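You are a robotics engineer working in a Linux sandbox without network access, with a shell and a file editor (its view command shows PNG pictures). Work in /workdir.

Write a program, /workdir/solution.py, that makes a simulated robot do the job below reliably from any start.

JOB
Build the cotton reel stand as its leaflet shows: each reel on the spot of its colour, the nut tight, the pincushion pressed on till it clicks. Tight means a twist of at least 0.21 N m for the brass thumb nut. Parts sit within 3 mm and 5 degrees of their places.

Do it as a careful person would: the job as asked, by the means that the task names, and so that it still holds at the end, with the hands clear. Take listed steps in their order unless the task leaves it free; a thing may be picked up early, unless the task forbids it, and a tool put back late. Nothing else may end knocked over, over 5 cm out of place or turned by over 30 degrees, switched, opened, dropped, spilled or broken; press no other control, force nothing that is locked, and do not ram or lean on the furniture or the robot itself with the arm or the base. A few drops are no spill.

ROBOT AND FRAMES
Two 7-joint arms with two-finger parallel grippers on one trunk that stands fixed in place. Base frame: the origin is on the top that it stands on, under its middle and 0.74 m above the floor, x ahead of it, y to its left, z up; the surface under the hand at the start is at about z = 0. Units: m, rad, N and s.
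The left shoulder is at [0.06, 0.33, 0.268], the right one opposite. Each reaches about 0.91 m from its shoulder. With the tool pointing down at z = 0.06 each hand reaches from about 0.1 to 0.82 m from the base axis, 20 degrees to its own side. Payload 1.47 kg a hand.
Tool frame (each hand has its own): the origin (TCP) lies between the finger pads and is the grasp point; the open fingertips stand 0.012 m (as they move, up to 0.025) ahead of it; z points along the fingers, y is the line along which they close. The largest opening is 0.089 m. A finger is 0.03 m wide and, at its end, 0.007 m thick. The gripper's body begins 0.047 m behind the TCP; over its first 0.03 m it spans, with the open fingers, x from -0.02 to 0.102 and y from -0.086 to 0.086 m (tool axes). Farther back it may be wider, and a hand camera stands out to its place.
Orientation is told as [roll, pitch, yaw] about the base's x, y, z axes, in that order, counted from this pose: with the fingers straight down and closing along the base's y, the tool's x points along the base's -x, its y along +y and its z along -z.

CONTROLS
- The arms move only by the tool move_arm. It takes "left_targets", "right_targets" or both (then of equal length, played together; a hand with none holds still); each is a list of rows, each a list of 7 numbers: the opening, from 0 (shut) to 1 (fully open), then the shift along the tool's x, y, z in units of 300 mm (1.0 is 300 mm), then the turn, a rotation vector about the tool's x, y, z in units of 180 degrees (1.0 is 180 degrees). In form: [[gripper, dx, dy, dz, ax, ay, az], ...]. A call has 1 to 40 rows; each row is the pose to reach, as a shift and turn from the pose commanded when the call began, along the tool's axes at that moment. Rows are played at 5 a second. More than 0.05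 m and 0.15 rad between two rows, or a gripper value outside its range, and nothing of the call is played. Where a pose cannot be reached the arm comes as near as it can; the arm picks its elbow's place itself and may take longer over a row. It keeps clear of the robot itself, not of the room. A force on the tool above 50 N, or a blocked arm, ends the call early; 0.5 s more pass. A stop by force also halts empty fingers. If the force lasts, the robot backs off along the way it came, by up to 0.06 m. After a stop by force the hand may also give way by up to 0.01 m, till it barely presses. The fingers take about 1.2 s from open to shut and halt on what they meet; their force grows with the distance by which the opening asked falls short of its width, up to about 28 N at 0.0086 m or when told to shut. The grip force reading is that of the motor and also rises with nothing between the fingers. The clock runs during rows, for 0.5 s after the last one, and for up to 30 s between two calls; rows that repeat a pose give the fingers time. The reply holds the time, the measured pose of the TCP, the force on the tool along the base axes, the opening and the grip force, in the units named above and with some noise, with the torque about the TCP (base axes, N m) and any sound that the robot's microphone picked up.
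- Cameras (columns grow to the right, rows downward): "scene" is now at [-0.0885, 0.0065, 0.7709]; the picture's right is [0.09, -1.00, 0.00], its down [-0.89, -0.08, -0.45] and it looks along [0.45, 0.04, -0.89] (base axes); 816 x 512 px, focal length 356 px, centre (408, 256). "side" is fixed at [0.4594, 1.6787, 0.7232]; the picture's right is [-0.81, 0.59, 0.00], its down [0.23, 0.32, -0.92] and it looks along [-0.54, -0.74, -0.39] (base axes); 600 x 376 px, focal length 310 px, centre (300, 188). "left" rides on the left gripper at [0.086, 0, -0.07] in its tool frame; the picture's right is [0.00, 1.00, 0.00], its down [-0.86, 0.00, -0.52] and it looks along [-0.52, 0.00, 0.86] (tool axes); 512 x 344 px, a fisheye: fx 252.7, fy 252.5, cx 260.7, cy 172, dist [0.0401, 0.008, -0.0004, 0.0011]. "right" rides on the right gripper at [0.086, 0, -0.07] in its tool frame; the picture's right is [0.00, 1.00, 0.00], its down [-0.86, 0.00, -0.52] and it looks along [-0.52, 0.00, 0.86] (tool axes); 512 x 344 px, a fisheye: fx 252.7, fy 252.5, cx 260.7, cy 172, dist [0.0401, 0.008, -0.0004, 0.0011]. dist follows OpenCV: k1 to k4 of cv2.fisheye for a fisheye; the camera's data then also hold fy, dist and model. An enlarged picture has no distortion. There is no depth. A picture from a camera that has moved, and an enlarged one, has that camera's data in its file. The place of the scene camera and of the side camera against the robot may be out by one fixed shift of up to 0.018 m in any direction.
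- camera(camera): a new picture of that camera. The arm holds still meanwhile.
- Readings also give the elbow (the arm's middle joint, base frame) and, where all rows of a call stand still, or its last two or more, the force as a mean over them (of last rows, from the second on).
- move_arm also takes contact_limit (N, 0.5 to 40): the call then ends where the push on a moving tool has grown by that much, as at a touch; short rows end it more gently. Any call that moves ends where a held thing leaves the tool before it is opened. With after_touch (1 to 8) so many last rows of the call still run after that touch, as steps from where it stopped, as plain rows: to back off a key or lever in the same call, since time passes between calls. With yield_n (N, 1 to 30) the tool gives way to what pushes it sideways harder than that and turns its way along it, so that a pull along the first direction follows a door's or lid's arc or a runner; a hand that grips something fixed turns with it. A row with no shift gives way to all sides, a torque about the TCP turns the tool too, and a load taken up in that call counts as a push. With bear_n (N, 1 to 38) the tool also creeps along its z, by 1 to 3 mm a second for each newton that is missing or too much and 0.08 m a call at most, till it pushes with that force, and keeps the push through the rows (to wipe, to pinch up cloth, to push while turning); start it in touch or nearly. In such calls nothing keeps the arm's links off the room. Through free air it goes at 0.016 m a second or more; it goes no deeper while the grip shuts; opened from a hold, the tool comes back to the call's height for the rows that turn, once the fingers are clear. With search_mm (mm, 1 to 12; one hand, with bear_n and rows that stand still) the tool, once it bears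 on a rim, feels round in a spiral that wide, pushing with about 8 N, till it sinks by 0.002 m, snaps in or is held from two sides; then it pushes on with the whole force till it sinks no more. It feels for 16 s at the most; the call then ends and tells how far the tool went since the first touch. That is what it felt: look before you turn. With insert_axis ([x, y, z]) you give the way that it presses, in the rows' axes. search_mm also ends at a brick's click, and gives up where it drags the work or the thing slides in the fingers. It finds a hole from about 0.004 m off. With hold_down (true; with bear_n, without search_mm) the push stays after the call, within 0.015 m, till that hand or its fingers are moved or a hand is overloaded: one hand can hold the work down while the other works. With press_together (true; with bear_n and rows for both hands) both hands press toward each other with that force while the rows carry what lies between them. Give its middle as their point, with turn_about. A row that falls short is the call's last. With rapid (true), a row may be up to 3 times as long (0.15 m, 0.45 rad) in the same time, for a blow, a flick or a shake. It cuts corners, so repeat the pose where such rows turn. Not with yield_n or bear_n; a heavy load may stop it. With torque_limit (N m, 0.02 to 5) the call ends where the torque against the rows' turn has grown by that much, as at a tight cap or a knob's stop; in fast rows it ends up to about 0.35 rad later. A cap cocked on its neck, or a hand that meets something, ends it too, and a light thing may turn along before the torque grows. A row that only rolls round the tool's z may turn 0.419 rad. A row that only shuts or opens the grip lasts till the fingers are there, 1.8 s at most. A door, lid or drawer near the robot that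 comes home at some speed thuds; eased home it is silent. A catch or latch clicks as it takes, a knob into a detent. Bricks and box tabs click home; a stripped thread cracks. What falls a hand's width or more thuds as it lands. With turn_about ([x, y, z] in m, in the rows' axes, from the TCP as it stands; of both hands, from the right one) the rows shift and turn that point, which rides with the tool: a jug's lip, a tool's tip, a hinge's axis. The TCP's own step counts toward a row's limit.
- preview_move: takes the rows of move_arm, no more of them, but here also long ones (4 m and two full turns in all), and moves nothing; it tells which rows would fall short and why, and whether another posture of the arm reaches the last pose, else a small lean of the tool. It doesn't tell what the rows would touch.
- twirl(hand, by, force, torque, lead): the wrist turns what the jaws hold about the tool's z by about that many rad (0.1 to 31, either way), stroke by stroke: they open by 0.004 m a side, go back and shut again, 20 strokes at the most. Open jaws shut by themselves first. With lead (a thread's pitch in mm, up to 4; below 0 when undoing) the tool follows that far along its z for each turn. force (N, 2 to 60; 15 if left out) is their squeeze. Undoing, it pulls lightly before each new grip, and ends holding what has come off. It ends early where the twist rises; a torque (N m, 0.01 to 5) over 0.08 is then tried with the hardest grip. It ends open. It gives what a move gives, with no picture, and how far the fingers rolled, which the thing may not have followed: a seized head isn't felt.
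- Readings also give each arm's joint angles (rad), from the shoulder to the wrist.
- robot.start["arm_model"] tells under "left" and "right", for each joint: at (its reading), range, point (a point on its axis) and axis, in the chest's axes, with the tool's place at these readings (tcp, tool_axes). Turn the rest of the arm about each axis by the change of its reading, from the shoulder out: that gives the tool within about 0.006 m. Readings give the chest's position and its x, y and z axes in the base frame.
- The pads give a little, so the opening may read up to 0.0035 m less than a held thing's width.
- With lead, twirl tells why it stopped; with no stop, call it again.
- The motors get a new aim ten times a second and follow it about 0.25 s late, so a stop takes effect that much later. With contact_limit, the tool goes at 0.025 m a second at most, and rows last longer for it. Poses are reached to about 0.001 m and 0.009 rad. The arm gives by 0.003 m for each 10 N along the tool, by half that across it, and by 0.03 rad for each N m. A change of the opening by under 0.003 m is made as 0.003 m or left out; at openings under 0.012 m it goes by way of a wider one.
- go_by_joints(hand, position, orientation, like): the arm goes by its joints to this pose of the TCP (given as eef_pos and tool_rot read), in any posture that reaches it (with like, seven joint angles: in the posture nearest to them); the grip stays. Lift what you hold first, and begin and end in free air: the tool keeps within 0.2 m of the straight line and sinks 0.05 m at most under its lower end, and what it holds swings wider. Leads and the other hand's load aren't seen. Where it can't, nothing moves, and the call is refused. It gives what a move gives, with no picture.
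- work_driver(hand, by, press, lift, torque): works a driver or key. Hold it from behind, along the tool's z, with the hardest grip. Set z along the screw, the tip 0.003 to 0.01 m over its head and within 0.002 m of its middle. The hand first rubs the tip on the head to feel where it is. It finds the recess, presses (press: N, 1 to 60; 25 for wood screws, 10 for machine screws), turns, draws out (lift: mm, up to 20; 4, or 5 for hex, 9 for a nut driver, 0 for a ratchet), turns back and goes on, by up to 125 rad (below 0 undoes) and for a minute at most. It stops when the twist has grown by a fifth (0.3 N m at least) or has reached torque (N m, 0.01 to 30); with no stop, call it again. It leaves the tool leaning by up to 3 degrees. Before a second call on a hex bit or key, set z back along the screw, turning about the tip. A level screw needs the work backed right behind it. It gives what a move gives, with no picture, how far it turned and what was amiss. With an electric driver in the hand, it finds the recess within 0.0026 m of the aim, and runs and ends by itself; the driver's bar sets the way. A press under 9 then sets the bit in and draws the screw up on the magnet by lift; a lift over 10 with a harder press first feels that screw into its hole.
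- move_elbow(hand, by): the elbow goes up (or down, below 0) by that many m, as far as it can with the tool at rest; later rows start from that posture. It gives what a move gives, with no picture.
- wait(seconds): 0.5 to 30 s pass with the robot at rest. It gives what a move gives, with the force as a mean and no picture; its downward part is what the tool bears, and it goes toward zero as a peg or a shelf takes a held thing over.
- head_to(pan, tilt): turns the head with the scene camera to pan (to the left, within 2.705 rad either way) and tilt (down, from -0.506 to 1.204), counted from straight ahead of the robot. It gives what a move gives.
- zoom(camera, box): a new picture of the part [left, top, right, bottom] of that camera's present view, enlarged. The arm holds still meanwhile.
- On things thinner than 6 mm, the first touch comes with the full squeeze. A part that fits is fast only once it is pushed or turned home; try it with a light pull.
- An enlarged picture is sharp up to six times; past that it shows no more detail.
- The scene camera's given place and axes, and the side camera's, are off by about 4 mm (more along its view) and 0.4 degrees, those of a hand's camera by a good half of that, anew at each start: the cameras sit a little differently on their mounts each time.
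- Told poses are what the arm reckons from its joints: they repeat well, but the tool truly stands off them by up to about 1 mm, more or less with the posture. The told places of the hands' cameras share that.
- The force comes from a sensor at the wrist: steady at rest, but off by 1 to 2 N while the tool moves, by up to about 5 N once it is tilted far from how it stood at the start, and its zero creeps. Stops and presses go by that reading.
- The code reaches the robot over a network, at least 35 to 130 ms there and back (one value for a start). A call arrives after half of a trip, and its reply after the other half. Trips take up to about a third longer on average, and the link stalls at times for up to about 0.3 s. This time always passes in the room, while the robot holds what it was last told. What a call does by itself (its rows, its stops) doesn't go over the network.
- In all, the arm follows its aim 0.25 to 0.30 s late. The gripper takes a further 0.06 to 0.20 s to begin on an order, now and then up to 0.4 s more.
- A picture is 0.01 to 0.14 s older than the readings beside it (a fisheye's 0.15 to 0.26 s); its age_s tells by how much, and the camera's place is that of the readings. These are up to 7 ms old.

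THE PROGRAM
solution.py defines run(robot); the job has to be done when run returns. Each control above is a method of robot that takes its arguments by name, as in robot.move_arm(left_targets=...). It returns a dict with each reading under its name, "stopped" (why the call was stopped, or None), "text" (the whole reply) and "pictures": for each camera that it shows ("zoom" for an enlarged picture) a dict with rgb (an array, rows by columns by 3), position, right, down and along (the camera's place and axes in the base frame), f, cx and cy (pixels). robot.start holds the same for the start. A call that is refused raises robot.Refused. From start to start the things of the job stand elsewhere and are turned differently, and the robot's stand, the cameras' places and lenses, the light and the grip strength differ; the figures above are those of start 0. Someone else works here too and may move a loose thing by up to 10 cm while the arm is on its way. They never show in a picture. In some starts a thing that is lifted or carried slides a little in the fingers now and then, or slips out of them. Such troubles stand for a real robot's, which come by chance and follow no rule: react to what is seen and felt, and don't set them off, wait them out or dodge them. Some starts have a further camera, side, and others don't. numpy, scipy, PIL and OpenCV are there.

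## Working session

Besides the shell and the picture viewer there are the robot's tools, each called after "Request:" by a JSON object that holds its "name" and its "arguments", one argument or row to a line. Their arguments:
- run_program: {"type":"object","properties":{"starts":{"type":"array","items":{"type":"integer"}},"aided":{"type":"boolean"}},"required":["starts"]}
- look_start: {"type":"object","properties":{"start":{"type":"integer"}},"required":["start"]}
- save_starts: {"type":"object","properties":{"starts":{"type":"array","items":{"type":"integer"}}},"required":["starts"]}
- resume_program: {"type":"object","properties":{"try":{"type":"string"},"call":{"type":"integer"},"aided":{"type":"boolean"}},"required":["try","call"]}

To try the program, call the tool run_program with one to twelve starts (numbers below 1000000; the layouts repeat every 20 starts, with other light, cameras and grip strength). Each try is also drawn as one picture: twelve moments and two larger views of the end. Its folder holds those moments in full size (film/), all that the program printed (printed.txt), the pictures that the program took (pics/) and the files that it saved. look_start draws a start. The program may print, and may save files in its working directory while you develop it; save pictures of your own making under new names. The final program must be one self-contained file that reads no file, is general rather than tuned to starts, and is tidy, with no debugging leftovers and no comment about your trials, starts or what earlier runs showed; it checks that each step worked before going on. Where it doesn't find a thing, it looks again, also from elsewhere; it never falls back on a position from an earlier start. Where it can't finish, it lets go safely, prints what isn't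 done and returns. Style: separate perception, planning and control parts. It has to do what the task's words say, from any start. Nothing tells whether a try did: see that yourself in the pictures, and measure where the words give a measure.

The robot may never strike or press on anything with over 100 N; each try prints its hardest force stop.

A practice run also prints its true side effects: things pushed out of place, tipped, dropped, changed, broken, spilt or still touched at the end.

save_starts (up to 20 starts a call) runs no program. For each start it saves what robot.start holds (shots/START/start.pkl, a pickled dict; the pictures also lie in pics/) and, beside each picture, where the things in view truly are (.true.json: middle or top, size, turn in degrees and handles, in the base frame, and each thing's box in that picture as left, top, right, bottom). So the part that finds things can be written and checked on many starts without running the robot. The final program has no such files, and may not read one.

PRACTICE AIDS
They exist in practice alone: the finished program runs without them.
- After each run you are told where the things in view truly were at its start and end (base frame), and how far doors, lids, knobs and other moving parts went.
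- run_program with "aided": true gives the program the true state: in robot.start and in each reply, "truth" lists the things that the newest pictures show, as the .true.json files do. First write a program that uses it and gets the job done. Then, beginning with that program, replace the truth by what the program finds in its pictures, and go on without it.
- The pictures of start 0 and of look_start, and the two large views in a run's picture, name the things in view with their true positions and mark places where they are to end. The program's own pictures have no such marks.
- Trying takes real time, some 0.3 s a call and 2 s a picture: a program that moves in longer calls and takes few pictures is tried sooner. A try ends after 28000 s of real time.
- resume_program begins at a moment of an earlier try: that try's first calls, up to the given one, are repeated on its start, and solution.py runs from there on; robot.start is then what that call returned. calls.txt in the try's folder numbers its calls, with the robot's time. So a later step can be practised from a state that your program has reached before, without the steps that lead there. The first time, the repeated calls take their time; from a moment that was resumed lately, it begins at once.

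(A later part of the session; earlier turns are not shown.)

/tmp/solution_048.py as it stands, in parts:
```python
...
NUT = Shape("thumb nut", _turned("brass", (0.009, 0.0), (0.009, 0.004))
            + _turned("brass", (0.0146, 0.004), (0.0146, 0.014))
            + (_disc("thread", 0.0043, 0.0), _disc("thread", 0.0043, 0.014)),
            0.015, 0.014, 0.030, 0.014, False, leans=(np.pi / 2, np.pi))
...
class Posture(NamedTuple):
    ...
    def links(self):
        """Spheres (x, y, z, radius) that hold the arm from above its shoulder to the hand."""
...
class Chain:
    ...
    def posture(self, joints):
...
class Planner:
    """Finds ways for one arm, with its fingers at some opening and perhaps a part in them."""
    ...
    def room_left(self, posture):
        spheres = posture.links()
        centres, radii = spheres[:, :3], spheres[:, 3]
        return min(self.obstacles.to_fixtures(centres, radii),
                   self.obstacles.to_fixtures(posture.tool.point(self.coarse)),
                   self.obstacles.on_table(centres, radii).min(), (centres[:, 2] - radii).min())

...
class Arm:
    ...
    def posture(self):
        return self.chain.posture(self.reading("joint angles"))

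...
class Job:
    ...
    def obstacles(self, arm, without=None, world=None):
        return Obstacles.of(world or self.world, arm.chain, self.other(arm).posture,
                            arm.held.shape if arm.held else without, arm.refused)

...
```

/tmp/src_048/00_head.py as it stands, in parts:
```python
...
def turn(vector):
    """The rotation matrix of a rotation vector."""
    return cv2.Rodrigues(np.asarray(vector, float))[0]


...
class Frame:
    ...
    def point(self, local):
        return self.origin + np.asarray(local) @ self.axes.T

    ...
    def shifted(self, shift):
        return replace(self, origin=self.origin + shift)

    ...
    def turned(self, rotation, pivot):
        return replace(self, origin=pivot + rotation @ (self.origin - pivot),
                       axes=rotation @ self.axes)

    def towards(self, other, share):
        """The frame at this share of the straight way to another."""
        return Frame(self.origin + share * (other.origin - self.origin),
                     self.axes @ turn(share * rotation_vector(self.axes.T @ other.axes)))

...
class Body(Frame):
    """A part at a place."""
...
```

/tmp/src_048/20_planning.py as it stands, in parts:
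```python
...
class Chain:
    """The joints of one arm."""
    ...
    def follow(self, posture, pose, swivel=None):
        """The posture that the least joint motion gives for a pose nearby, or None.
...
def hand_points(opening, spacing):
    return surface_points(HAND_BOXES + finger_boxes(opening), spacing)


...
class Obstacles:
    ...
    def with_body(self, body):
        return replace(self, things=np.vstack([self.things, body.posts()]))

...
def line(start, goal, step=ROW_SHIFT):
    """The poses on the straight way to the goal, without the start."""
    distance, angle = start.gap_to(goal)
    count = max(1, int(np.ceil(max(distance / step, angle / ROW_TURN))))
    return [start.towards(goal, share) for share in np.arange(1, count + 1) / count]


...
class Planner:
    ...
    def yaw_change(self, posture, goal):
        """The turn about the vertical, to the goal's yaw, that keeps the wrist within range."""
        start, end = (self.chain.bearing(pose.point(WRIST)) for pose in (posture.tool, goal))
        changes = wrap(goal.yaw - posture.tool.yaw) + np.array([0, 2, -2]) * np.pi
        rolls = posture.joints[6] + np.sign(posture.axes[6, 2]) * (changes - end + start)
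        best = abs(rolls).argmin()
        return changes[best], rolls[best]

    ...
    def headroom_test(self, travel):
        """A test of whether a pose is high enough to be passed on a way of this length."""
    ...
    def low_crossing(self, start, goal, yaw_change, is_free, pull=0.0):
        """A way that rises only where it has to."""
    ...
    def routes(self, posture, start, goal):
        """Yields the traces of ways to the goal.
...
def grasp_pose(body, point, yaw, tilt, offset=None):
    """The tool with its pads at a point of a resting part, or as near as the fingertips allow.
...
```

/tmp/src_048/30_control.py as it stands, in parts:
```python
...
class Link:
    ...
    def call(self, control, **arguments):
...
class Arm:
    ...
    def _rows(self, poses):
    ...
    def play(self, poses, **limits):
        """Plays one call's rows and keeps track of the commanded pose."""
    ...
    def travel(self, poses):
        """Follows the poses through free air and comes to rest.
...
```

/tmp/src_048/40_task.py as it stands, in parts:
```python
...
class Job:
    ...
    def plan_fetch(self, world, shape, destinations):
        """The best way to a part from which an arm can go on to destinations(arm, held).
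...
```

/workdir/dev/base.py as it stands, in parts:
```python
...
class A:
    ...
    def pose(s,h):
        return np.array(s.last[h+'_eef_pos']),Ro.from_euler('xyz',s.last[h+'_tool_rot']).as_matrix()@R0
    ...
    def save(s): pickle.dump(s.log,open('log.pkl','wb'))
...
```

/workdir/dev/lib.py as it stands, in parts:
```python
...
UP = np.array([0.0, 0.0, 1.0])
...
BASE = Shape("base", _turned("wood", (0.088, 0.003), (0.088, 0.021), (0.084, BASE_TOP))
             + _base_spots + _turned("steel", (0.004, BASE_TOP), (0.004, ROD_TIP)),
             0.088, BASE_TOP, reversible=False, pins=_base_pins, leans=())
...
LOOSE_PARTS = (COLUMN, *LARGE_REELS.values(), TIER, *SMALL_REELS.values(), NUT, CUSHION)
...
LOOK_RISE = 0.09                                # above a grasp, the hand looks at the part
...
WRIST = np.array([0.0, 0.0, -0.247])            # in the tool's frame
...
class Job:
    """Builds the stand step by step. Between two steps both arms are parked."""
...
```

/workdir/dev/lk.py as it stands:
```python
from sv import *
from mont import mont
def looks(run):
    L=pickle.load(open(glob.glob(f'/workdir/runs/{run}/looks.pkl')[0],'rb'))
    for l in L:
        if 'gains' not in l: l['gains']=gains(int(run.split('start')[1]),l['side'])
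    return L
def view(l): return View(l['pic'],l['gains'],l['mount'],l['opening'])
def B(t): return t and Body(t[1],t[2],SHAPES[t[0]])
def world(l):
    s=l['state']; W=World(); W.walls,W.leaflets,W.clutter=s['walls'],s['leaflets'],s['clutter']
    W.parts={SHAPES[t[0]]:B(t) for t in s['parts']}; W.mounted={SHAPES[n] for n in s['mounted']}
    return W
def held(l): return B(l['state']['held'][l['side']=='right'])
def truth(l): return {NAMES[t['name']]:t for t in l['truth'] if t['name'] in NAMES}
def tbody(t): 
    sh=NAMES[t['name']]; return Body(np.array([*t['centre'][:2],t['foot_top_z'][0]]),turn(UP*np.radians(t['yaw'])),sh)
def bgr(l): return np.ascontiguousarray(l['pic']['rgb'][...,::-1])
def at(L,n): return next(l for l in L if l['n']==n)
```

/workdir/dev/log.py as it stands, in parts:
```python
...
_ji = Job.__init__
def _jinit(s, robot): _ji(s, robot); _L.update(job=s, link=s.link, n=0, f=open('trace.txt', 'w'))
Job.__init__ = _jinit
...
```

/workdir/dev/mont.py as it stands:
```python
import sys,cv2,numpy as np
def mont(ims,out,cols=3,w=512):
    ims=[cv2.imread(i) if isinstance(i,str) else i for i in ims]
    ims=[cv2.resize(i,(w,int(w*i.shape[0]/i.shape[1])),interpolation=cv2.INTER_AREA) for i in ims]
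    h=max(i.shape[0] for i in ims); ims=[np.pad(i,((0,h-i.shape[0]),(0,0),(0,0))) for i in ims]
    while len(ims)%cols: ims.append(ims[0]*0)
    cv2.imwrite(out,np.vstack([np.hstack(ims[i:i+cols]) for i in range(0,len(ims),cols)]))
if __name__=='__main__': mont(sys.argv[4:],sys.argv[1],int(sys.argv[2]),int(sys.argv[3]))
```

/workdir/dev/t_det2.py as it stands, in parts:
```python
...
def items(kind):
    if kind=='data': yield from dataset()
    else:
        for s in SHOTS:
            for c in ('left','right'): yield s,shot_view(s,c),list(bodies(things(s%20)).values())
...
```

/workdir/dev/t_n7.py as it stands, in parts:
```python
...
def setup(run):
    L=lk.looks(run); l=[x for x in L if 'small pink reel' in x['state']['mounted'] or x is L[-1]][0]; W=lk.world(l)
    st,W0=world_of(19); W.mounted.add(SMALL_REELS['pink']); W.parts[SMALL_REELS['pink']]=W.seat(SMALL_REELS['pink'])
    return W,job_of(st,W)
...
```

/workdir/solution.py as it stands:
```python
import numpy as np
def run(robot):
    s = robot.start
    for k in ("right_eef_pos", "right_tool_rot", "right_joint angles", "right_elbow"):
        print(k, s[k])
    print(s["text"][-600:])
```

```bash
cd /workdir; cp /tmp/solution_048.py solution.py; cd dev; cat > t_259.py <<'EOF'
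from t_n7 import *
W,j=setup('048_start259'); arm=j.arms[1]
q=np.array([0.899, -0.768, -0.653, 2.93, -0.232, 0.801, -1.15])
p=arm.chain.posture(q); print(p.tool.origin); print(p.points.round(3)); print(p.axes.round(2))
s=p.links(); print(np.column_stack([s.round(3),(s[:,1]-s[:,3]).round(3)]))
print(W.walls)
P=Planner(arm.chain,j.obstacles(arm,NUT),0.0465); print(P.room_left(p))
L=lk.looks('048_start259')
for l in L:
    if 455<l['n']<552: print(l['n'],l['tag'],l['state']['joints'][1].round(2))
EOF
python3 t_259.py; grep -E "^(4[7-9][0-9]|5[0-4][0-9]) " ../runs/048_start259/miss.txt | awk '{printf "%s:%s:%s ", $1,$3,$4}'; ls ../runs/049_start259/film
```

```text
[ 0.2954 -0.1968  0.1316]
[[ 0.06  -0.33   0.268]
 [ 0.06  -0.33   0.268]
 [-0.067 -0.489  0.479]
 [-0.023 -0.486  0.508]
 [ 0.237 -0.302  0.36 ]
 [ 0.237 -0.302  0.36 ]
 [ 0.3   -0.238  0.276]]
[[ 0.    0.    1.  ]
 [-0.78  0.62  0.  ]
 [-0.43 -0.54  0.72]
 [-0.35  0.84  0.42]
 [ 0.6   0.55 -0.59]
 [-0.51  0.82  0.25]
 [-0.03  0.27 -0.96]]
[[-0.022 -0.433  0.405  0.06  -0.493]
 [-0.067 -0.489  0.479  0.05  -0.539]
 [-0.042 -0.44   0.531  0.06  -0.5  ]
 [-0.004 -0.532  0.485  0.06  -0.592]
 [ 0.217 -0.269  0.37   0.05  -0.319]
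 [ 0.258 -0.335  0.35   0.05  -0.385]
 [ 0.3   -0.238  0.276  0.04  -0.278]
 [ 0.094 -0.433  0.501  0.055 -0.488]
 [ 0.125 -0.405  0.471  0.055 -0.46 ]
 [ 0.156 -0.377  0.441  0.055 -0.432]
 [ 0.197 -0.339  0.4    0.055 -0.394]
 [ 0.111 -0.493  0.48   0.05  -0.543]
 [ 0.065 -0.384  0.535  0.05  -0.434]
 [ 0.301 -0.249  0.314  0.044 -0.293]
 [ 0.302 -0.259  0.348  0.044 -0.303]
 [ 0.303 -0.268  0.381  0.044 -0.312]]
(0.6940000000000002, -0.6100000000000001)
0.001473028674552082
457 measure_between_fingers [-0.69 -0.52 -0.01  1.74 -0.    1.92 -1.74]
459 measure_between_fingers [-0.69 -0.52 -0.01  1.74 -0.    1.92 -1.74]
463 line_up [-0.69 -0.52 -0.01  1.74 -0.    1.92 -1.74]
468 inspect [-0.69 -0.52 -0.01  1.74 -0.    1.92 -1.74]
546 grasp [ 1.26 -0.68  0.41  2.92  0.22  1.47 -0.15]
549 measure_between_fingers [ 1.2  -0.29  0.52  3.    0.23  1.   -0.1 ]
551 measure_between_fingers [ 1.2  -0.3   0.52  3.    0.23  1.   -0.1 ]
470:take:17 474:take:12 477:take:3 480:take:2 483:take:2 486:take:2 489:take:2 492:take:2 495:take:2 498:take:2 501:take:2 504:take:3 506:take:5 509:take:2 512:take:2 515:take:2 518:take:2 521:take:2 524:take:2 527:take:2 530:take:2 533:take:12 538:take:7 541:take:38 542:rise:3 545:take:12 547:grasp:1 00_0s.png
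01_44s.png
02_84s.png
03_105s.png
04_161s.png
05_205s.png
06_289s.png
07_358s.png
08_447s.png
09_555s.png
10_761s.png
11_848s.png
```

View /workdir/runs/049_start259/film.png

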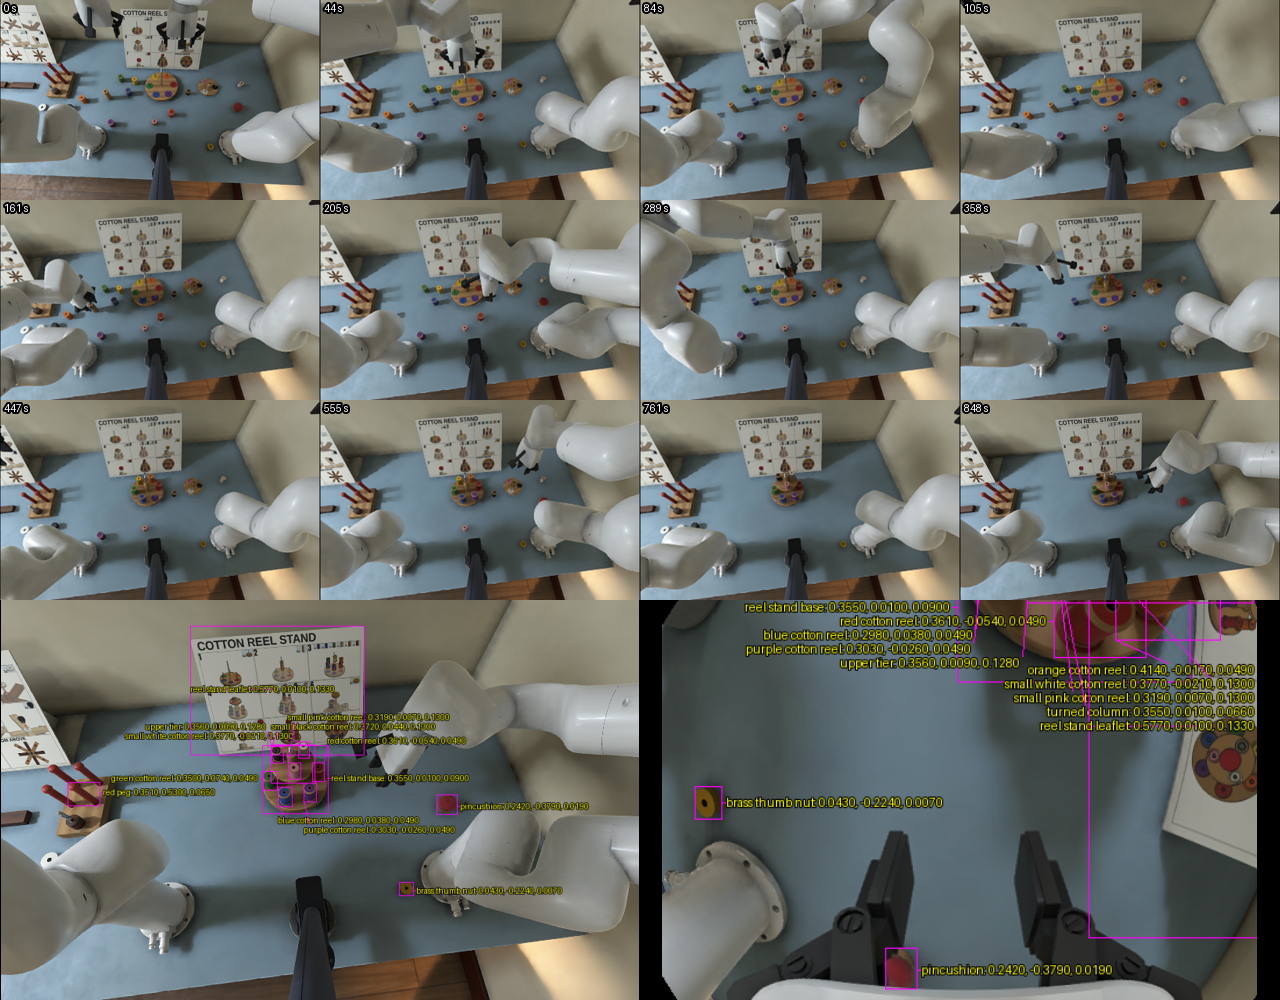

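```bash
cd /workdir/dev; cat > t_259b.py <<'EOF'
from t_n7 import *
W,j=setup('048_start259'); arm=j.arms[1]
L=lk.looks('048_start259'); q=lk.at(L,468)['state']['joints']; print(q[1].round(2))
arm.posture=arm.chain.posture(q[1])
def wall_gap(p):
    s=p.links(); return (s[:,1]-s[:,3]-W.walls[1])
for k in range(4):
    t0=time.time(); p=j.plan_fetch(W,NUT,partial(to_seat,W))
    if not p: print('none'); break
    way=p[1]; P=Planner(arm.chain,j.obstacles(arm,NUT),way.opening)
    print('plan',k,'tilt',round(-np.arcsin(way.target.axes[2,0]),2),'yaw',round(np.degrees(way.target.yaw)),len(way.steps),'postures',sum(isinstance(s,Posture) for s in way.steps),round(time.time()-t0))
    po=arm.posture; out=[]
    for s in way.steps+line(way.above,way.target):
        po=s if isinstance(s,Posture) else arm.chain.follow(po,s)
        g=wall_gap(po); out.append(('|' if isinstance(s,Posture) else '')+f"{po.joints[2]:.2f}/{g[:2].min()*1000:.0f}/{g[2:].min()*1000:.0f}")
        if np.linalg.norm(po.tool.origin-[0.296,-0.197,0.131])<0.025: out.append(f"<<{po.joints.round(2)}>>")
    print(' '.join(out[::1]))
    arm.refused.append(way.target.is_near)
EOF
python3 t_259b.py
```

```text
[-0.69 -0.52 -0.01  1.74 -0.    1.92 -1.74]
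plan 0 tilt -0.6 yaw 150 47 postures 11 5
-0.01/288/62 -0.01/293/62 -0.01/297/62 -0.01/300/62 -0.01/301/62 -0.01/301/62 -0.01/299/62 -0.01/295/62 -0.01/287/62 0.05/282/88 0.12/278/116 0.19/273/141 |-0.00/255/132 0.07/249/157 0.14/243/182 0.22/238/197 |-0.00/217/161 0.08/212/160 0.16/207/160 |-0.00/188/136 0.09/183/139 0.18/178/142 |0.00/157/118 0.10/155/123 0.21/152/129 |0.00/132/104 0.11/129/110 0.21/124/113 |0.00/106/92 0.10/100/94 0.20/92/93 |0.00/78/78 0.09/70/77 0.18/59/73 |0.00/52/67 0.09/44/66 0.17/37/64 |0.00/37/66 0.08/34/55 0.16/31/45 |0.00/39/52 0.08/42/45 0.15/45/40 0.22/49/35 |0.00/73/60 0.00/73/60 -0.00/78/65 -0.01/95/86 -0.01/121/116 -0.01/155/155
plan 1 tilt -0.6 yaw 45 35 postures 2 5
-0.01/288/62 -0.01/293/62 -0.01/297/62 -0.01/300/62 -0.01/301/62 -0.01/301/62 -0.01/299/62 -0.01/295/62 -0.01/287/62 -0.00/281/81 0.01/274/101 0.02/267/118 0.03/260/134 0.04/252/150 0.05/244/167 0.06/235/177 0.08/226/177 0.09/218/167 0.11/209/158 0.12/199/149 0.14/186/140 0.16/172/132 |-0.00/146/103 0.02/133/96 0.04/121/89 0.06/110/83 0.08/99/77 0.10/89/72 0.12/79/68 0.14/70/64 0.16/62/61 |-0.00/47/47 0.02/41/47 0.02/41/47 0.03/47/53 0.03/67/78 0.04/98/113 0.04/140/160
plan 2 tilt 0.58 yaw -120 19 postures 2 7
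0.06/286/91 0.13/290/122 0.21/294/155 0.28/297/185 0.35/299/216 0.42/300/246 0.48/300/275 |0.00/176/123 0.08/170/122 0.15/162/121 0.23/153/119 0.32/142/116 0.40/129/111 0.49/115/106 |-0.00/42/38 0.07/40/44 0.15/40/53 0.15/40/53 0.16/51/68 0.18/73/94 0.20/103/130 0.21/144/175
plan 3 tilt 0.58 yaw -105 19 postures 2 6
0.07/285/93 0.14/289/127 0.21/292/160 0.29/294/192 0.36/295/225 0.43/295/257 0.50/293/288 |0.00/164/114 0.08/156/113 0.16/147/111 0.24/137/109 0.33/125/105 0.42/111/100 0.51/96/95 |-0.00/38/43 0.08/38/52 0.16/41/65 0.16/41/65 0.17/54/81 0.18/77/108 0.20/108/144 0.21/150/189
```

```bash
cd /workdir/dev; cat > t_259c.py <<'EOF'
from t_n7 import *
W,j=setup('048_start259'); arm=j.arms[1]
L=lk.looks('048_start259'); q=lk.at(L,468)['state']['joints']
def wall_gap(p):
    s=p.links(); return (s[:,1]-s[:,3]-W.walls[1])
ob=j.obstacles(arm,NUT); nut=W.parts[NUT]
target=grasp_pose(nut,nut.point(UP*NUT.grip_height),np.radians(60),-0.6)
for j7 in -2.79+0.5236*np.arange(12):
    qq=q[1].copy(); qq[6]=j7; po0=arm.chain.posture(qq)
    P=Planner(arm.chain,ob.with_body(nut),0.046)
    for r,tr in enumerate(P.routes(po0,po0.tool,target.shifted(UP*LOOK_RISE))):
        if not tr: continue
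        legs=[len(list(g)) for k,g in itertools.groupby(tr[0],type) if k is not Posture]
        print(round(j7,2),r,legs)
        if max(legs)>=30:
            po=po0; out=[]
            for s in tr[0]:
                po=s if isinstance(s,Posture) else arm.chain.follow(po,s)
                g=wall_gap(po); out.append(('|' if isinstance(s,Posture) else '')+f"{po.joints[2]:.2f}/{g[2:].min()*1000:.0f}")
                if np.linalg.norm(po.tool.origin-[0.296,-0.197,0.131])<0.012: out.append(f"<<{po.joints.round(2)}>>")
            print(' '.join(out))
EOF
python3 t_259c.py
```

```text
-2.79 2 [14, 4, 4, 4, 3]
-2.27 2 [17, 6, 5, 3]
-1.74 2 [21, 7, 6]
-1.22 2 [30, 8]
-0.01/62 -0.01/62 -0.01/62 -0.01/62 -0.01/62 -0.01/62 -0.01/62 -0.01/62 -0.01/62 -0.01/78 -0.00/96 0.00/111 0.00/125 0.01/139 0.01/154 0.02/168 0.02/169 0.03/167 0.03/158 0.04/149 0.05/141 0.06/133 0.07/126 0.08/119 0.09/113 0.10/107 0.12/101 0.13/96 0.15/92 0.16/88 |-0.00/69 0.02/67 0.04/66 0.05/66 0.07/66 0.10/66 0.12/67 0.12/67 0.12/74
-0.7 2 [42]
-0.01/62 -0.01/62 -0.01/62 -0.01/62 -0.01/62 -0.01/62 -0.01/62 -0.01/62 -0.01/62 -0.01/76 -0.01/91 -0.01/105 -0.01/117 -0.01/129 -0.01/141 -0.01/154 -0.02/164 -0.02/163 -0.02/161 -0.02/152 -0.02/143 -0.02/134 -0.02/126 -0.02/118 -0.02/111 -0.02/104 -0.01/98 -0.01/93 0.00/87 0.01/83 0.02/79 0.03/76 0.04/73 0.05/71 0.06/69 0.07/68 0.09/67 0.10/67 0.12/68 0.14/68 0.14/68 0.14/75
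-0.17 2 [45]
-0.01/62 -0.01/62 -0.01/62 -0.01/62 -0.01/62 -0.01/62 -0.01/62 -0.01/62 -0.01/62 -0.01/75 -0.01/88 -0.01/101 -0.01/111 -0.02/122 -0.02/133 -0.03/144 -0.03/155 -0.04/160 -0.05/158 -0.06/154 -0.07/145 -0.08/135 -0.08/126 -0.09/117 -0.10/109 <<[ 0.43 -0.64 -0.1   2.93  0.3   0.81 -1.55]>> -0.10/101 -0.11/94 -0.11/87 -0.11/81 -0.12/76 -0.12/71 -0.11/67 -0.11/63 -0.11/60 -0.10/58 -0.10/57 -0.09/56 -0.08/55 -0.07/56 -0.06/57 -0.05/58 -0.04/60 -0.02/62 -0.02/62 -0.02/69
0.35 0 [40]
-0.00/73 0.00/85 0.01/97 0.02/107 0.02/116 0.02/125 0.03/134 0.03/144 0.03/154 0.04/163 0.04/174 0.04/180 0.04/176 0.04/168 0.04/158 0.04/149 0.04/139 0.04/129 0.04/120 0.03/110 0.03/101 0.03/93 0.03/85 0.03/77 0.02/70 0.02/64 0.02/58 0.02/54 0.02/50 0.02/47 0.03/45 0.03/44 0.04/44 0.04/45 0.05/47 0.06/49 0.07/53 0.09/58 0.09/58 0.09/73
0.35 1 [41]
-0.00/73 0.00/85 0.01/97 0.02/107 0.02/116 0.02/125 0.03/134 0.03/144 0.03/154 0.04/163 0.04/174 0.04/180 0.04/177 0.04/168 0.04/159 0.04/150 0.04/140 0.04/131 0.04/121 0.04/112 0.03/103 0.03/95 0.03/86 0.03/79 0.03/72 0.03/65 0.03/59 0.03/54 0.03/50 0.03/46 0.03/43 0.03/41 0.04/40 0.04/40 0.05/40 0.06/42 0.07/44 0.08/47 0.08/47 0.09/58 0.10/73
0.35 2 [26, 23]
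0.88 0 [44]
-0.00/72 0.00/82 0.01/93 0.01/104 0.01/111 0.01/119 0.02/128 0.02/136 0.02/144 0.02/153 0.02/161 0.02/170 0.01/174 0.01/170 0.01/163 0.01/153 0.00/144 -0.00/134 -0.01/124 -0.01/114 -0.02/104 -0.03/95 -0.03/86 -0.04/77 -0.05/69 -0.05/61 -0.06/54 -0.07/48 -0.08/43 -0.08/38 -0.09/35 -0.09/32 -0.10/30 -0.10/28 -0.11/28 -0.11/29 -0.11/31 -0.11/33 -0.11/36 -0.10/41 -0.10/46 -0.09/51 -0.09/51 -0.09/67
0.88 1 [45]
-0.00/72 0.00/82 0.01/93 0.01/104 0.01/111 0.01/119 0.02/128 0.02/136 0.02/144 0.02/153 0.02/161 0.02/170 0.02/174 0.01/170 0.01/163 0.01/154 0.01/145 0.00/135 -0.00/125 -0.01/116 -0.01/106 -0.02/97 -0.03/88 -0.03/79 -0.04/71 -0.05/63 -0.05/56 -0.06/50 -0.07/44 -0.07/39 -0.08/35 -0.08/31 -0.09/29 -0.09/27 -0.10/26 -0.10/26 -0.10/26 -0.10/28 -0.10/30 -0.10/33 -0.09/36 -0.09/41 -0.09/41 -0.09/51 -0.09/67
0.88 2 [26, 9, 18]
1.4 0 [48]
-0.01/71 -0.00/80 0.00/90 0.00/100 0.00/108 0.01/115 0.01/122 0.01/130 0.01/137 0.00/144 0.00/152 -0.00/160 -0.00/167 -0.01/169 -0.01/164 -0.02/159 -0.02/149 -0.03/140 -0.04/130 -0.04/120 -0.05/111 -0.06/101 -0.07/91 -0.08/82 -0.09/72 -0.11/64 -0.12/55 -0.13/48 -0.14/41 -0.16/34 -0.17/29 -0.18/24 -0.19/20 -0.21/17 -0.22/15 -0.23/14 -0.24/13 -0.25/14 -0.26/15 -0.27/17 -0.27/20 -0.28/24 -0.28/28 -0.28/34 -0.29/40 -0.29/47 -0.29/47 -0.30/61
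1.4 1 [49]
-0.01/71 -0.00/80 0.00/90 0.00/100 0.00/108 0.01/115 0.01/122 0.01/130 0.01/137 0.00/145 0.00/152 0.00/160 -0.00/167 -0.01/169 -0.01/165 -0.01/159 -0.02/150 -0.03/141 -0.03/131 -0.04/122 -0.05/112 -0.06/102 -0.07/93 -0.08/83 -0.09/74 -0.10/66 -0.11/57 -0.12/50 -0.13/42 -0.14/36 -0.15/30 -0.17/25 -0.18/21 -0.19/17 -0.20/15 -0.21/13 -0.22/12 -0.23/12 -0.24/12 -0.24/14 -0.25/16 -0.26/19 -0.26/22 -0.26/27 -0.27/31 -0.27/37 -0.27/37 -0.28/47 -0.30/61
1.4 2 [27, 6, 10, 14]
1.92 2 [28, 6, 6, 20]
2.45 2 [30, 6, 4, 6, 18]
-0.01/62 -0.01/62 -0.01/62 -0.01/62 -0.01/62 -0.01/62 -0.01/62 -0.01/62 -0.01/62 -0.02/70 -0.02/79 -0.02/87 -0.03/93 -0.03/98 -0.03/104 -0.04/109 -0.04/115 -0.04/120 -0.04/126 -0.05/132 -0.05/138 -0.06/144 -0.07/151 -0.07/155 -0.08/153 -0.09/151 -0.11/150 -0.12/148 -0.14/141 -0.16/134 |0.00/157 -0.02/149 -0.05/140 -0.08/132 -0.11/123 -0.15/114 -0.18/105 |-0.00/128 -0.04/119 -0.08/110 -0.12/101 -0.16/92 |-0.00/111 -0.03/103 -0.06/95 -0.09/88 -0.12/81 -0.14/75 -0.16/69 |-0.00/87 -0.02/82 -0.03/77 -0.04/72 -0.05/68 -0.06/64 -0.07/61 -0.08/59 -0.09/57 -0.09/56 -0.10/55 -0.10/54 -0.10/55 -0.10/56 -0.10/57 -0.09/58 -0.09/60 -0.09/60 -0.09/67
2.97 2 [31, 7, 4, 4, 7, 15]
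-0.01/62 -0.01/62 -0.01/62 -0.01/62 -0.01/62 -0.01/62 -0.01/62 -0.01/62 -0.01/62 -0.02/69 -0.03/78 -0.03/86 -0.04/92 -0.04/97 -0.05/101 -0.05/106 -0.06/111 -0.06/117 -0.06/122 -0.07/127 -0.07/133 -0.08/138 -0.08/144 -0.09/150 -0.09/153 -0.10/151 -0.11/150 -0.12/148 -0.13/146 -0.14/144 -0.15/138 |0.00/162 -0.02/155 -0.04/148 -0.06/140 -0.08/133 -0.11/125 -0.14/117 -0.18/109 |0.00/132 -0.04/123 -0.08/114 -0.13/105 -0.17/96 |-0.00/116 -0.04/107 -0.09/99 -0.13/91 -0.16/83 |-0.00/101 -0.03/94 -0.06/88 -0.08/82 -0.10/76 -0.12/71 -0.14/66 -0.15/62 |-0.00/76 -0.01/72 -0.02/68 -0.03/65 -0.04/62 -0.05/60 -0.06/58 -0.06/57 -0.06/57 -0.07/57 -0.07/57 -0.07/58 -0.06/59 -0.06/61 -0.06/61 -0.06/68
```

```bash
cd /workdir/dev; cat t_re.py | head -40; ls *.py | tr '\n' ' '; cat ../build.sh; cat drop.py | head -30
```

```text
from lk import *
tot=0
for f in sorted(glob.glob('/workdir/runs/0[34][0-9]_start*/looks.pkl')):
    run=f.split('/')[-2]
    if int(run[:3])<36: continue
    L=pickle.load(open(f,'rb')); s=int(run.split('start')[1])
    st=pickle.load(open(f'/workdir/shots/{s%20}/start.pkl','rb'))
    ch=[Chain(st['arm_model'][k],st['chest position']) for k in ('left','right')]
    for a,b in zip(L,L[1:]):
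        if a['tag']=='grasp' and b['tag'].startswith('measure'):
            i=a['side']=='right'; W=world(a); P=ch[i].posture(a['state']['joints'][i]); G=ch[i].posture(b['state']['joints'][i])
            O=ch[1-i].posture(a['state']['joints'][1-i])
            sh=min(W.loose(),key=lambda s:np.linalg.norm(W.parts[s].middle-G.tool.point(PAD)))
            pl=Planner(ch[i],Obstacles.of(W,ch[i],O,sh),a['opening']); tot+=1
            r=pl.trace(P,line(P.tool,G.tool))
            dev=r and abs(r[1].joints-G.joints).max()
            if not r or dev>0.12 or abs(G.joints[2])>.85: print(run,a['n'],sh.name,'ok' if r else 'FAIL',r and round(dev,2),'above',P.joints[[1,2,3]].round(2),round(pl.room_left(P),3),'at',G.joints[[1,2,3]].round(2),round(pl.room_left(G),3))
print(tot)
base.py data.py drop.py drop2.py e1.py e10.py e2.py e3.py e4.py e5.py e6.py e7.py e8.py e9.py ed.py g1.py g2.py g3.py g4.py layouts.py lib.py lint.py lk.py log.py mont.py p1.py probe.py probe_run.py profile_run.py s1.py s2.py show.py sv.py t_227.py t_227b.py t_227c.py t_227d.py t_259.py t_259b.py t_259c.py t_a.py t_arm.py t_b.py t_cal.py t_cases.py t_col.py t_colplot.py t_conf.py t_det.py t_det2.py t_dim.py t_feas.py t_flip.py t_fp.py t_h.py t_h2.py t_hid.py t_i.py t_job.py t_ly2.py t_lying.py t_m.py t_mem.py t_n.py t_n10.py t_n11.py t_n2.py t_n3.py t_n4.py t_n5.py t_n6.py t_n7.py t_n8.py t_n9.py t_ov.py t_park.py t_probe.py t_prof.py t_prof2.py t_q.py t_q2.py t_q3.py t_re.py t_rest.py t_room.py t_s.py t_sb.py t_self.py t_smoke.py t_sw.py t_v.py t_wb.py t_wb2.py t_why.py t_why2.py t_world.py twist.py vis0.py #!/bin/bash
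cd /workdir; cat src/*.py > dev/lib.py; cat src/*.py "$@" > solution.py; python3 -m py_compile solution.py; wc -l solution.py; date


# ---- development only: let parts fall on purpose, to practise picking them up again
_D = dict(done=set(), skip=set())
ATTEMPTS = 4
_follow = Arm.follow
def _follow_drop(arm, way):
    rng = _D.setdefault('rng', np.random.default_rng(int(abs(arm.link.robot.start['left_eef_pos'][0] * 1e4)) + 1))
    sh = arm.held and arm.held.shape
    if sh and sh not in _D['done'] and sys._getframe(2).f_code.co_name == 'carry':
        _D['done'].add(sh)
        leg = list(itertools.takewhile(lambda s: type(s) is not Posture, way.steps))[:36]
        if len(leg) > 2 and rng.uniform() < {TIER: 0.4, COLUMN: 0.6}.get(sh, 1.0) and arm.can_follow(leg):
            k = int(rng.integers(1, len(leg)))
            poses = (leg + leg[-1:] * 4)[:k + 4]
            rows = arm._rows(poses)
            for r in list(rows.values())[0][max(k - 2, 0):]: r[0] = min(1.0, (arm.opening + 0.008) / FULL_OPENING)
            arm.link.call('move_arm', **rows); arm.pose = poses[-1]
            _note('== DROP', sh.name, 'at', leg[k].carry(arm.held).origin, 'dbase', np.linalg.norm((leg[k].origin - _L['job'].world.parts[BASE].origin)[:2]))
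            arm.set_width(0.0)
            raise Mishap('dropped on purpose')
    return _follow(arm, way)
Arm.follow = _follow_drop
World.loose = lambda w: [s for s in LOOSE_PARTS if s not in w.mounted and s not in _D['skip']]
_persist = Job.persist
def _persist_skip(job, step, *a):
    try:
        return _persist(job, step, *a)
    except Unfinished as e:
        if not (a and a[0] in SPOT_COLOUR): raise
```

```bash
cd /workdir; cat > dev/res259.py <<'EOF'


import pickle
np.set_printoptions(precision=3, suppress=True, linewidth=200)
def run(robot):
    st = pickle.load(open('/workdir/shots/19/start.pkl', 'rb'))
    now = dict(robot.start); 
    class R:
        start = dict(st, **{k: v for k, v in now.items() if k != 'pictures'})
        Refused = robot.Refused
        def __getattr__(s, k): return getattr(robot, k)
    job = Job(R()); arm = job.arms[1]
    L = pickle.load(open('/workdir/runs/048_start259/looks.pkl', 'rb')); s = next(l for l in L if l['n'] == 468)['state']
    SH = {x.name: x for x in (BASE, *LOOSE_PARTS)}; W = job.world
    W.walls, W.leaflets, W.clutter = s['walls'], s['leaflets'], s['clutter']
    W.parts = {SH[t[0]]: Body(t[1], t[2], SH[t[0]]) for t in s['parts']}; W.mounted = {SH[n] for n in s['mounted']}
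    nut = W.parts[NUT]; goal = grasp_pose(nut, nut.point(UP * NUT.grip_height), np.radians(60), -0.6).shifted(UP * LOOK_RISE)
    print(arm.posture.joints, arm.pose.origin, arm.pose.yaw)
    P = Planner(arm.chain, job.obstacles(arm, NUT).with_body(nut), 0.046)
    yc, _ = P.yaw_change(arm.posture, goal)
    poses = P.low_crossing(arm.pose, goal, yc, P.headroom_test(1)); print(len(poses), yc)
    print(job.link.call('preview_move', **arm._rows(poses[:40]))['text'][:600])
    po = arm.posture
    for k in range(0, len(poses), 4):
        chunk = poses[k:k + 4]; t0 = job.link.readings['time_s']
        po = arm.posture
        for p in chunk: po = po and arm.chain.follow(po, p)
        arm.play(chunk); g = arm.posture.links()
        print(k, 'real', arm.posture.joints, 'model', po and po.joints[[0, 2, 4]], 'gap', round((g[:, 1] - g[:, 3]).min() + .61, 3), 'dt', round(job.link.readings['time_s'] - t0, 1), arm.pose.origin)
        if (g[:, 1] - g[:, 3]).min() + .61 < 0.03: break
EOF
./build.sh dev/res259.py
```

```text
2500 solution.py
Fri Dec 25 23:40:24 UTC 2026
```

Request:
{"name": "resume_program", "arguments": {
  "try": "048_start259",
  "call": 539
}}

```text
start 259: the program ran to its end; ended at 856 s after 10 calls; force stops 0; side effects: none; picture: runs/050_start259/film.png
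truly, at the start (base frame, m): reel stand base middle [0.355, 0.011, 0.09], turned -85.0 degrees; red cotton reel middle [0.196, -0.042, 0.023], turned -165.0 degrees; orange cotton reel middle [0.258, 0.414, 0.023], turned 74.0 degrees; yellow cotton reel middle [0.379, 0.157, 0.023], turned 65.0 degrees; green cotton reel middle [0.392, 0.236, 0.023], turned 70.0 degrees; blue cotton reel middle [0.309, 0.184, 0.023], turned 41.0 degrees; purple cotton reel middle [0.134, 0.246, 0.023], turned -130.0 degrees; small white cotton reel middle [0.38, -0.419, 0.016], turned 134.0 degrees; small black cotton reel middle [0.322, -0.131, 0.016], turned 6.0 degrees; small pink cotton reel middle [0.149, 0.039, 0.016], turned 126.0 degrees; turned column middle [0.279, 0.287, 0.04], turned -129.0 degrees; upper tier middle [0.364, -0.245, 0.022], turned 118.0 degrees; brass thumb nut middle [0.043, -0.224, 0.007], turned 60.0 degrees; pincushion middle [0.242, -0.379, 0.019], turned 116.0 degrees; reel stand leaflet middle [0.577, 0.01, 0.133], turned -90.0 degrees; red peg middle [0.408, 0.53, 0.065], turned 90.0 degrees
truly, at the end (base frame, m): reel stand base middle [0.355, 0.01, 0.09], turned -85.0 degrees; red cotton reel middle [0.361, -0.054, 0.049], turned -128.0 degrees; orange cotton reel middle [0.414, -0.017, 0.049], turned 148.0 degrees; yellow cotton reel middle [0.407, 0.046, 0.049], turned 10.0 degrees; green cotton reel middle [0.35, 0.074, 0.049], turned 97.0 degrees; blue cotton reel middle [0.298, 0.038, 0.049], turned 103.0 degrees; purple cotton reel middle [0.303, -0.026, 0.049], turned -178.0 degrees; small white cotton reel middle [0.377, -0.021, 0.13], turned 97.0 degrees; small black cotton reel middle [0.372, 0.044, 0.13], turned 138.0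 degrees; small pink cotton reel middle [0.319, 0.007, 0.13], turned -146.0 degrees; turned column middle [0.355, 0.01, 0.066], turned -140.0 degrees; upper tier middle [0.356, 0.009, 0.128], turned -85.0 degrees; brass thumb nut middle [0.043, -0.224, 0.007], turned 60.0 degrees; pincushion middle [0.242, -0.379, 0.019], turned 116.0 degrees; red peg middle [0.351, 0.53, 0.065], turned 90.0 degrees; red peg middle [0.351, 0.59, 0.065], turned 90.0 degrees
[-0.681 -0.707 -0.019  2.693 -0.01   1.157 -0.168] [ 0.267 -0.504  0.211] 2.62
38 4.712266443418018
every row is in reach
0 real [-0.572 -0.583 -0.007  2.871  0.016  0.82  -0.34 ] model [-0.562 -0.018  0.005] gap 0.089 dt 1.7 [ 0.293 -0.479  0.131]
4 real [-0.3   -0.59  -0.023  2.89   0.072  0.756 -0.679] model [-0.306 -0.017  0.079] gap 0.133 dt 1.5 [ 0.333 -0.41   0.131]
8 real [-0.002 -0.599 -0.056  2.906  0.154  0.733 -1.025] model [-0.007 -0.054  0.165] gap 0.157 dt 1.4 [ 0.346 -0.323  0.131]
12 real [ 0.302 -0.627 -0.098  2.923  0.246  0.763 -1.368] model [ 0.296 -0.096  0.252] gap 0.123 dt 1.5 [ 0.321 -0.234  0.131]
16 real [ 0.555 -0.649 -0.099  2.929  0.333  0.866 -1.712] model [ 0.577 -0.128  0.317] gap 0.095 dt 1.5 [ 0.262 -0.166  0.131]
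20 real [ 0.798 -0.682 -0.108  2.936  0.36   1.009 -2.018] model [ 0.795 -0.111  0.363] gap 0.071 dt 1.4 [ 0.183 -0.132  0.131]
24 real [ 1.009 -0.707 -0.103  2.941  0.337  1.178 -2.313] model [ 1.007 -0.103  0.341] gap 0.057 dt 1.5 [ 0.108 -0.14   0.131]
28 real [ 1.199 -0.702 -0.08   2.934  0.269  1.349 -2.599] model [ 1.199 -0.076  0.271] gap 0.054 dt 1.6 [ 0.057 -0.177  0.131]
32 real [ 2.028 -0.878 -0.726  2.929 -0.208  1.494 -2.457] model [ 1.379 -0.029  0.158] gap 0.028 dt 2.2 [ 0.042 -0.224  0.131]
```

```bash
cd /workdir/dev; cat > t_j7.py <<'EOF'
from lk import *
import re
st=pickle.load(open('/workdir/shots/19/start.pkl','rb')); print(np.array(st['arm_model']['right']['range']).T)
J=[];D=[]
for f in sorted(glob.glob('/workdir/runs/0[34][0-9]_start*/looks.pkl')):
    run=f.split('/')[-2]
    if int(run[:3])<36: continue
    L=pickle.load(open(f,'rb'))
    dev={int(m[1]):float(m[2]) for m in re.finditer(r'\[ *(\d+) +[\d.]+\] grasp .* dev ([\d.]+)',open(f.replace('looks.pkl','trace.txt')).read())}
    for l in L:
        q=l['state']['joints'][l['side']=='right']; J.append(q)
        if l['tag']=='grasp' and l['n']-1 in dev: D.append([dev[l['n']-1],*q])
J=np.array(J); D=np.array(D); np.save('/tmp/J.npy',J)
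print(len(J)); print(np.histogram(abs(J[:,6]),np.arange(2.0,3.2,0.1))[0]); print(J.min(0),J.max(0))
print(len(D)); print(D[D[:,0]>0.07].round(2)); print(D[abs(D[:,7])>2.6].round(2))
EOF
python3 t_j7.py
```

```text
[[-3.0543 -2.0246 -3.0543 -0.0524 -3.0543 -1.6581 -3.0543]
 [ 3.0543  2.0595  3.0543  3.1591  3.0543  3.1067  3.0543]]
3771
[163 122 125 164 144 118  61  84  56  35   0   0]
[-1.55  -1.318 -0.688  0.967 -1.264  0.291 -2.965] [1.808 1.08  0.946 3.159 0.885 1.864 2.991]
81
[[ 0.37  0.21  0.54  0.58  1.72 -0.35  0.98 -1.69]
 [ 0.21  0.71  0.04  0.21  2.31 -0.01  0.79 -0.12]]
[[ 0.   -0.46 -0.68 -0.14  2.96  0.19  1.4  -2.72]
 [ 0.01  0.07 -0.77  0.4   2.94  0.57  1.52 -2.79]]
```

```bash
cd /workdir/dev; cat > t_sh.py <<'EOF'
from lk import *
st=pickle.load(open('/workdir/shots/19/start.pkl','rb'))
ch=Chain(st['arm_model']['right'],st['chest position'])
pts=hand_points(0.046,0.007)
def d(q):
    p=ch.posture(np.array(q)); P=p.tool.point(pts); sh,ac=p.points[1],p.axes[1]; up=p.points[2]-sh
    out=[np.linalg.norm(P-(sh+t*ac),axis=1).min() for t in (-0.07,0,0.07)]
    out+=[np.linalg.norm(P-(sh+t*ac+0.35*up),axis=1).min() for t in (-0.07,0,0.07)]
    out+=[np.hypot(*(P[P[:,2]<0.27]-sh)[:,:2].T).min(initial=1)]
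    return np.array(out)
J=np.load('/tmp/J.npy'); J=J[J[:,3]>2.5]; D=np.array([d(q) for q in J]); print(len(J)); print(D.min(0).round(3))
_,i=np.unique(J.round(1),axis=0,return_index=True); J,D=J[i],D[i]
for k in np.argsort(D[:,:3].min(1))[:12]: print(J[k].round(2),D[k].round(3))
print('real')
for q in ([1.009,-0.707,-0.103,2.941,0.337,1.178,-2.313],[1.199,-0.702,-0.08,2.934,0.269,1.349,-2.599],[2.028,-0.878,-0.726,2.929,-0.208,1.494,-2.457]): print(d(q).round(3))
p=ch.posture(np.array(q))
for s in np.linspace(-.726,0,8):
    p=ch.follow(p,p.tool,s) or p; print(p.joints.round(2),d(p.joints).round(3))
EOF
python3 t_sh.py
```

```text
1700
[0.065 0.069 0.047 0.147 0.147 0.142 0.061]
[-0.1  -0.74  0.1   2.96  0.33  1.48 -2.79] [0.139 0.093 0.048 0.204 0.163 0.145 0.077]
[ 0.09 -0.68  0.21  2.92  0.4   1.46 -2.82] [0.155 0.107 0.057 0.216 0.172 0.149 0.09 ]
[ 0.08 -0.78  0.4   2.95  0.57  1.52 -2.79] [0.163 0.121 0.064 0.232 0.179 0.142 0.085]
[ 1.27 -0.92  0.32  2.9  -0.11  1.61  2.48] [0.065 0.086 0.089 0.148 0.159 0.187 0.07 ]
[-0.46 -0.68 -0.14  2.96  0.19  1.4  -2.72] [0.133 0.088 0.068 0.201 0.169 0.164 0.084]
[ 0.28 -0.68  0.02  2.93  0.32  1.42 -2.72] [0.146 0.108 0.068 0.218 0.178 0.161 0.09 ]
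[ 0.78 -0.62  0.3   2.91 -0.01  1.41  2.82] [0.087 0.069 0.104 0.175 0.162 0.177 0.061]
[ 0.34 -0.63 -0.56  2.86 -0.19  1.44 -2.83] [0.069 0.071 0.11  0.156 0.162 0.191 0.064]
[ 1.13 -0.83  0.33  2.85 -0.06  1.62  2.61] [0.073 0.072 0.095 0.148 0.147 0.176 0.074]
[ 0.07 -1.    0.83  2.92  0.52  1.38  2.41] [0.141 0.089 0.073 0.212 0.18  0.172 0.077]
[-0.19 -0.65  0.44  2.9   0.02  1.4   2.7 ] [0.095 0.076 0.108 0.181 0.167 0.181 0.069]
[ 0.51 -0.72 -0.26  2.98  0.16  1.37 -2.61] [0.128 0.097 0.077 0.209 0.178 0.173 0.082]
real
[0.166 0.15  0.146 0.25  0.237 0.226 0.126]
[0.146 0.12  0.088 0.229 0.193 0.179 0.101]
[0.089 0.063 0.091 0.17  0.16  0.176 0.059]
[ 2.03 -0.88 -0.73  2.93 -0.21  1.49 -2.46] [0.089 0.063 0.091 0.17  0.16  0.176 0.059]
[ 1.93 -0.82 -0.62  2.93 -0.14  1.48 -2.54] [0.095 0.063 0.086 0.171 0.159 0.173 0.059]
[ 1.84 -0.78 -0.52  2.93 -0.08  1.47 -2.61] [0.1   0.063 0.082 0.173 0.158 0.169 0.059]
[ 1.74 -0.75 -0.41  2.94 -0.03  1.47 -2.67] [0.105 0.063 0.077 0.174 0.156 0.166 0.059]
[ 1.65 -0.72 -0.31  2.94  0.03  1.47 -2.73] [0.109 0.063 0.072 0.176 0.155 0.162 0.059]
[ 1.55 -0.71 -0.21  2.93  0.08  1.47 -2.79] [0.113 0.063 0.067 0.177 0.153 0.158 0.059]
[ 1.45 -0.69 -0.1   2.93  0.12  1.47 -2.85] [0.116 0.063 0.061 0.178 0.152 0.154 0.059]
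[ 1.36 -0.69 -0.    2.93  0.17  1.48 -2.9 ] [0.119 0.063 0.055 0.18  0.151 0.15  0.059]
```

View /workdir/runs/050_start259/film.png

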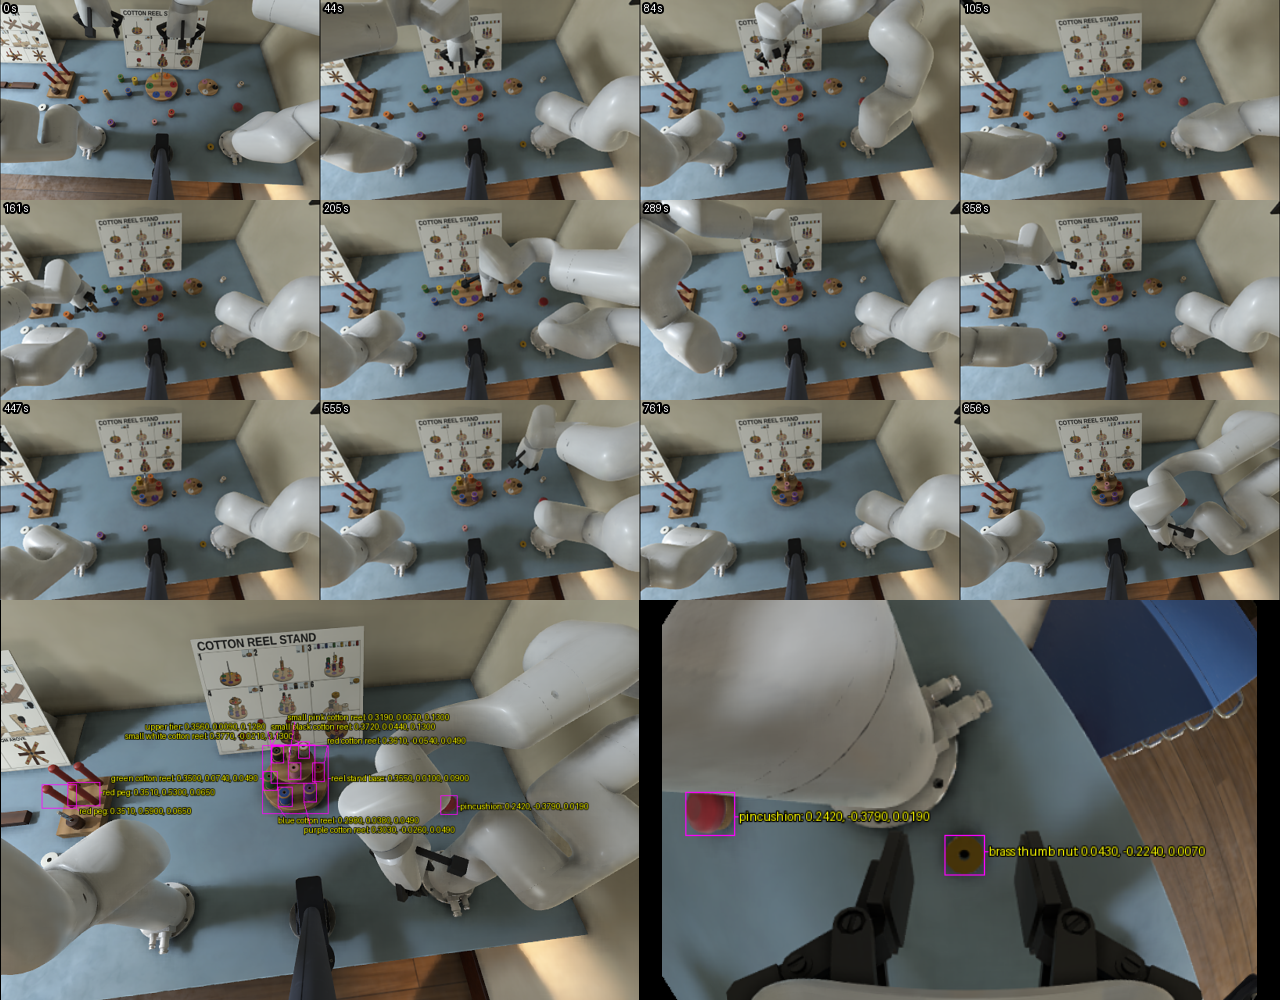

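```bash
cd /workdir; python3 - <<'EOF'
s=open('dev/res259.py').read()
i=s.index("    po = arm.posture\n    for k")
s=s[:i]+'''    pts = hand_points(0.046, 0.007)
    def step(p, tag):
        po = arm.chain.follow(arm.posture, p); arm.travel([p]); q = arm.posture; g = q.links(); H = q.tool.point(pts)
        d = [np.linalg.norm(H - (q.points[1] + t * q.axes[1]), axis=1).min() for t in (-0.07, 0, 0.07)]
        print(tag, 'real', q.joints.round(2), 'model J3 J7', po and po.joints[[2, 6]].round(2), 'gap', round((g[:, 1] - g[:, 3]).min() + .61, 3), np.round(d, 3))
        return abs(q.joints[2]) < 0.35
    for k in range(0, 28, 7): arm.travel(poses[k:k + 7])
    back = arm.pose
    for k in range(9):
        if not step(arm.pose.turned(turn(UP * 0.09), arm.pose.point(WRIST)), 'yaw'): break
    arm.travel(line(arm.pose, back))
    for p in poses[28:32]: arm.travel([p])
    for p in [a.towards(b, t) for a, b in zip(poses[31:], poses[32:]) for t in (0.5, 1.0)]:
        if not step(p, 'near'): break
'''
open('dev/res259.py','w').write(s)
EOF
./build.sh dev/res259.py
```

```text
2506 solution.py
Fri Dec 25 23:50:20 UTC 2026
```

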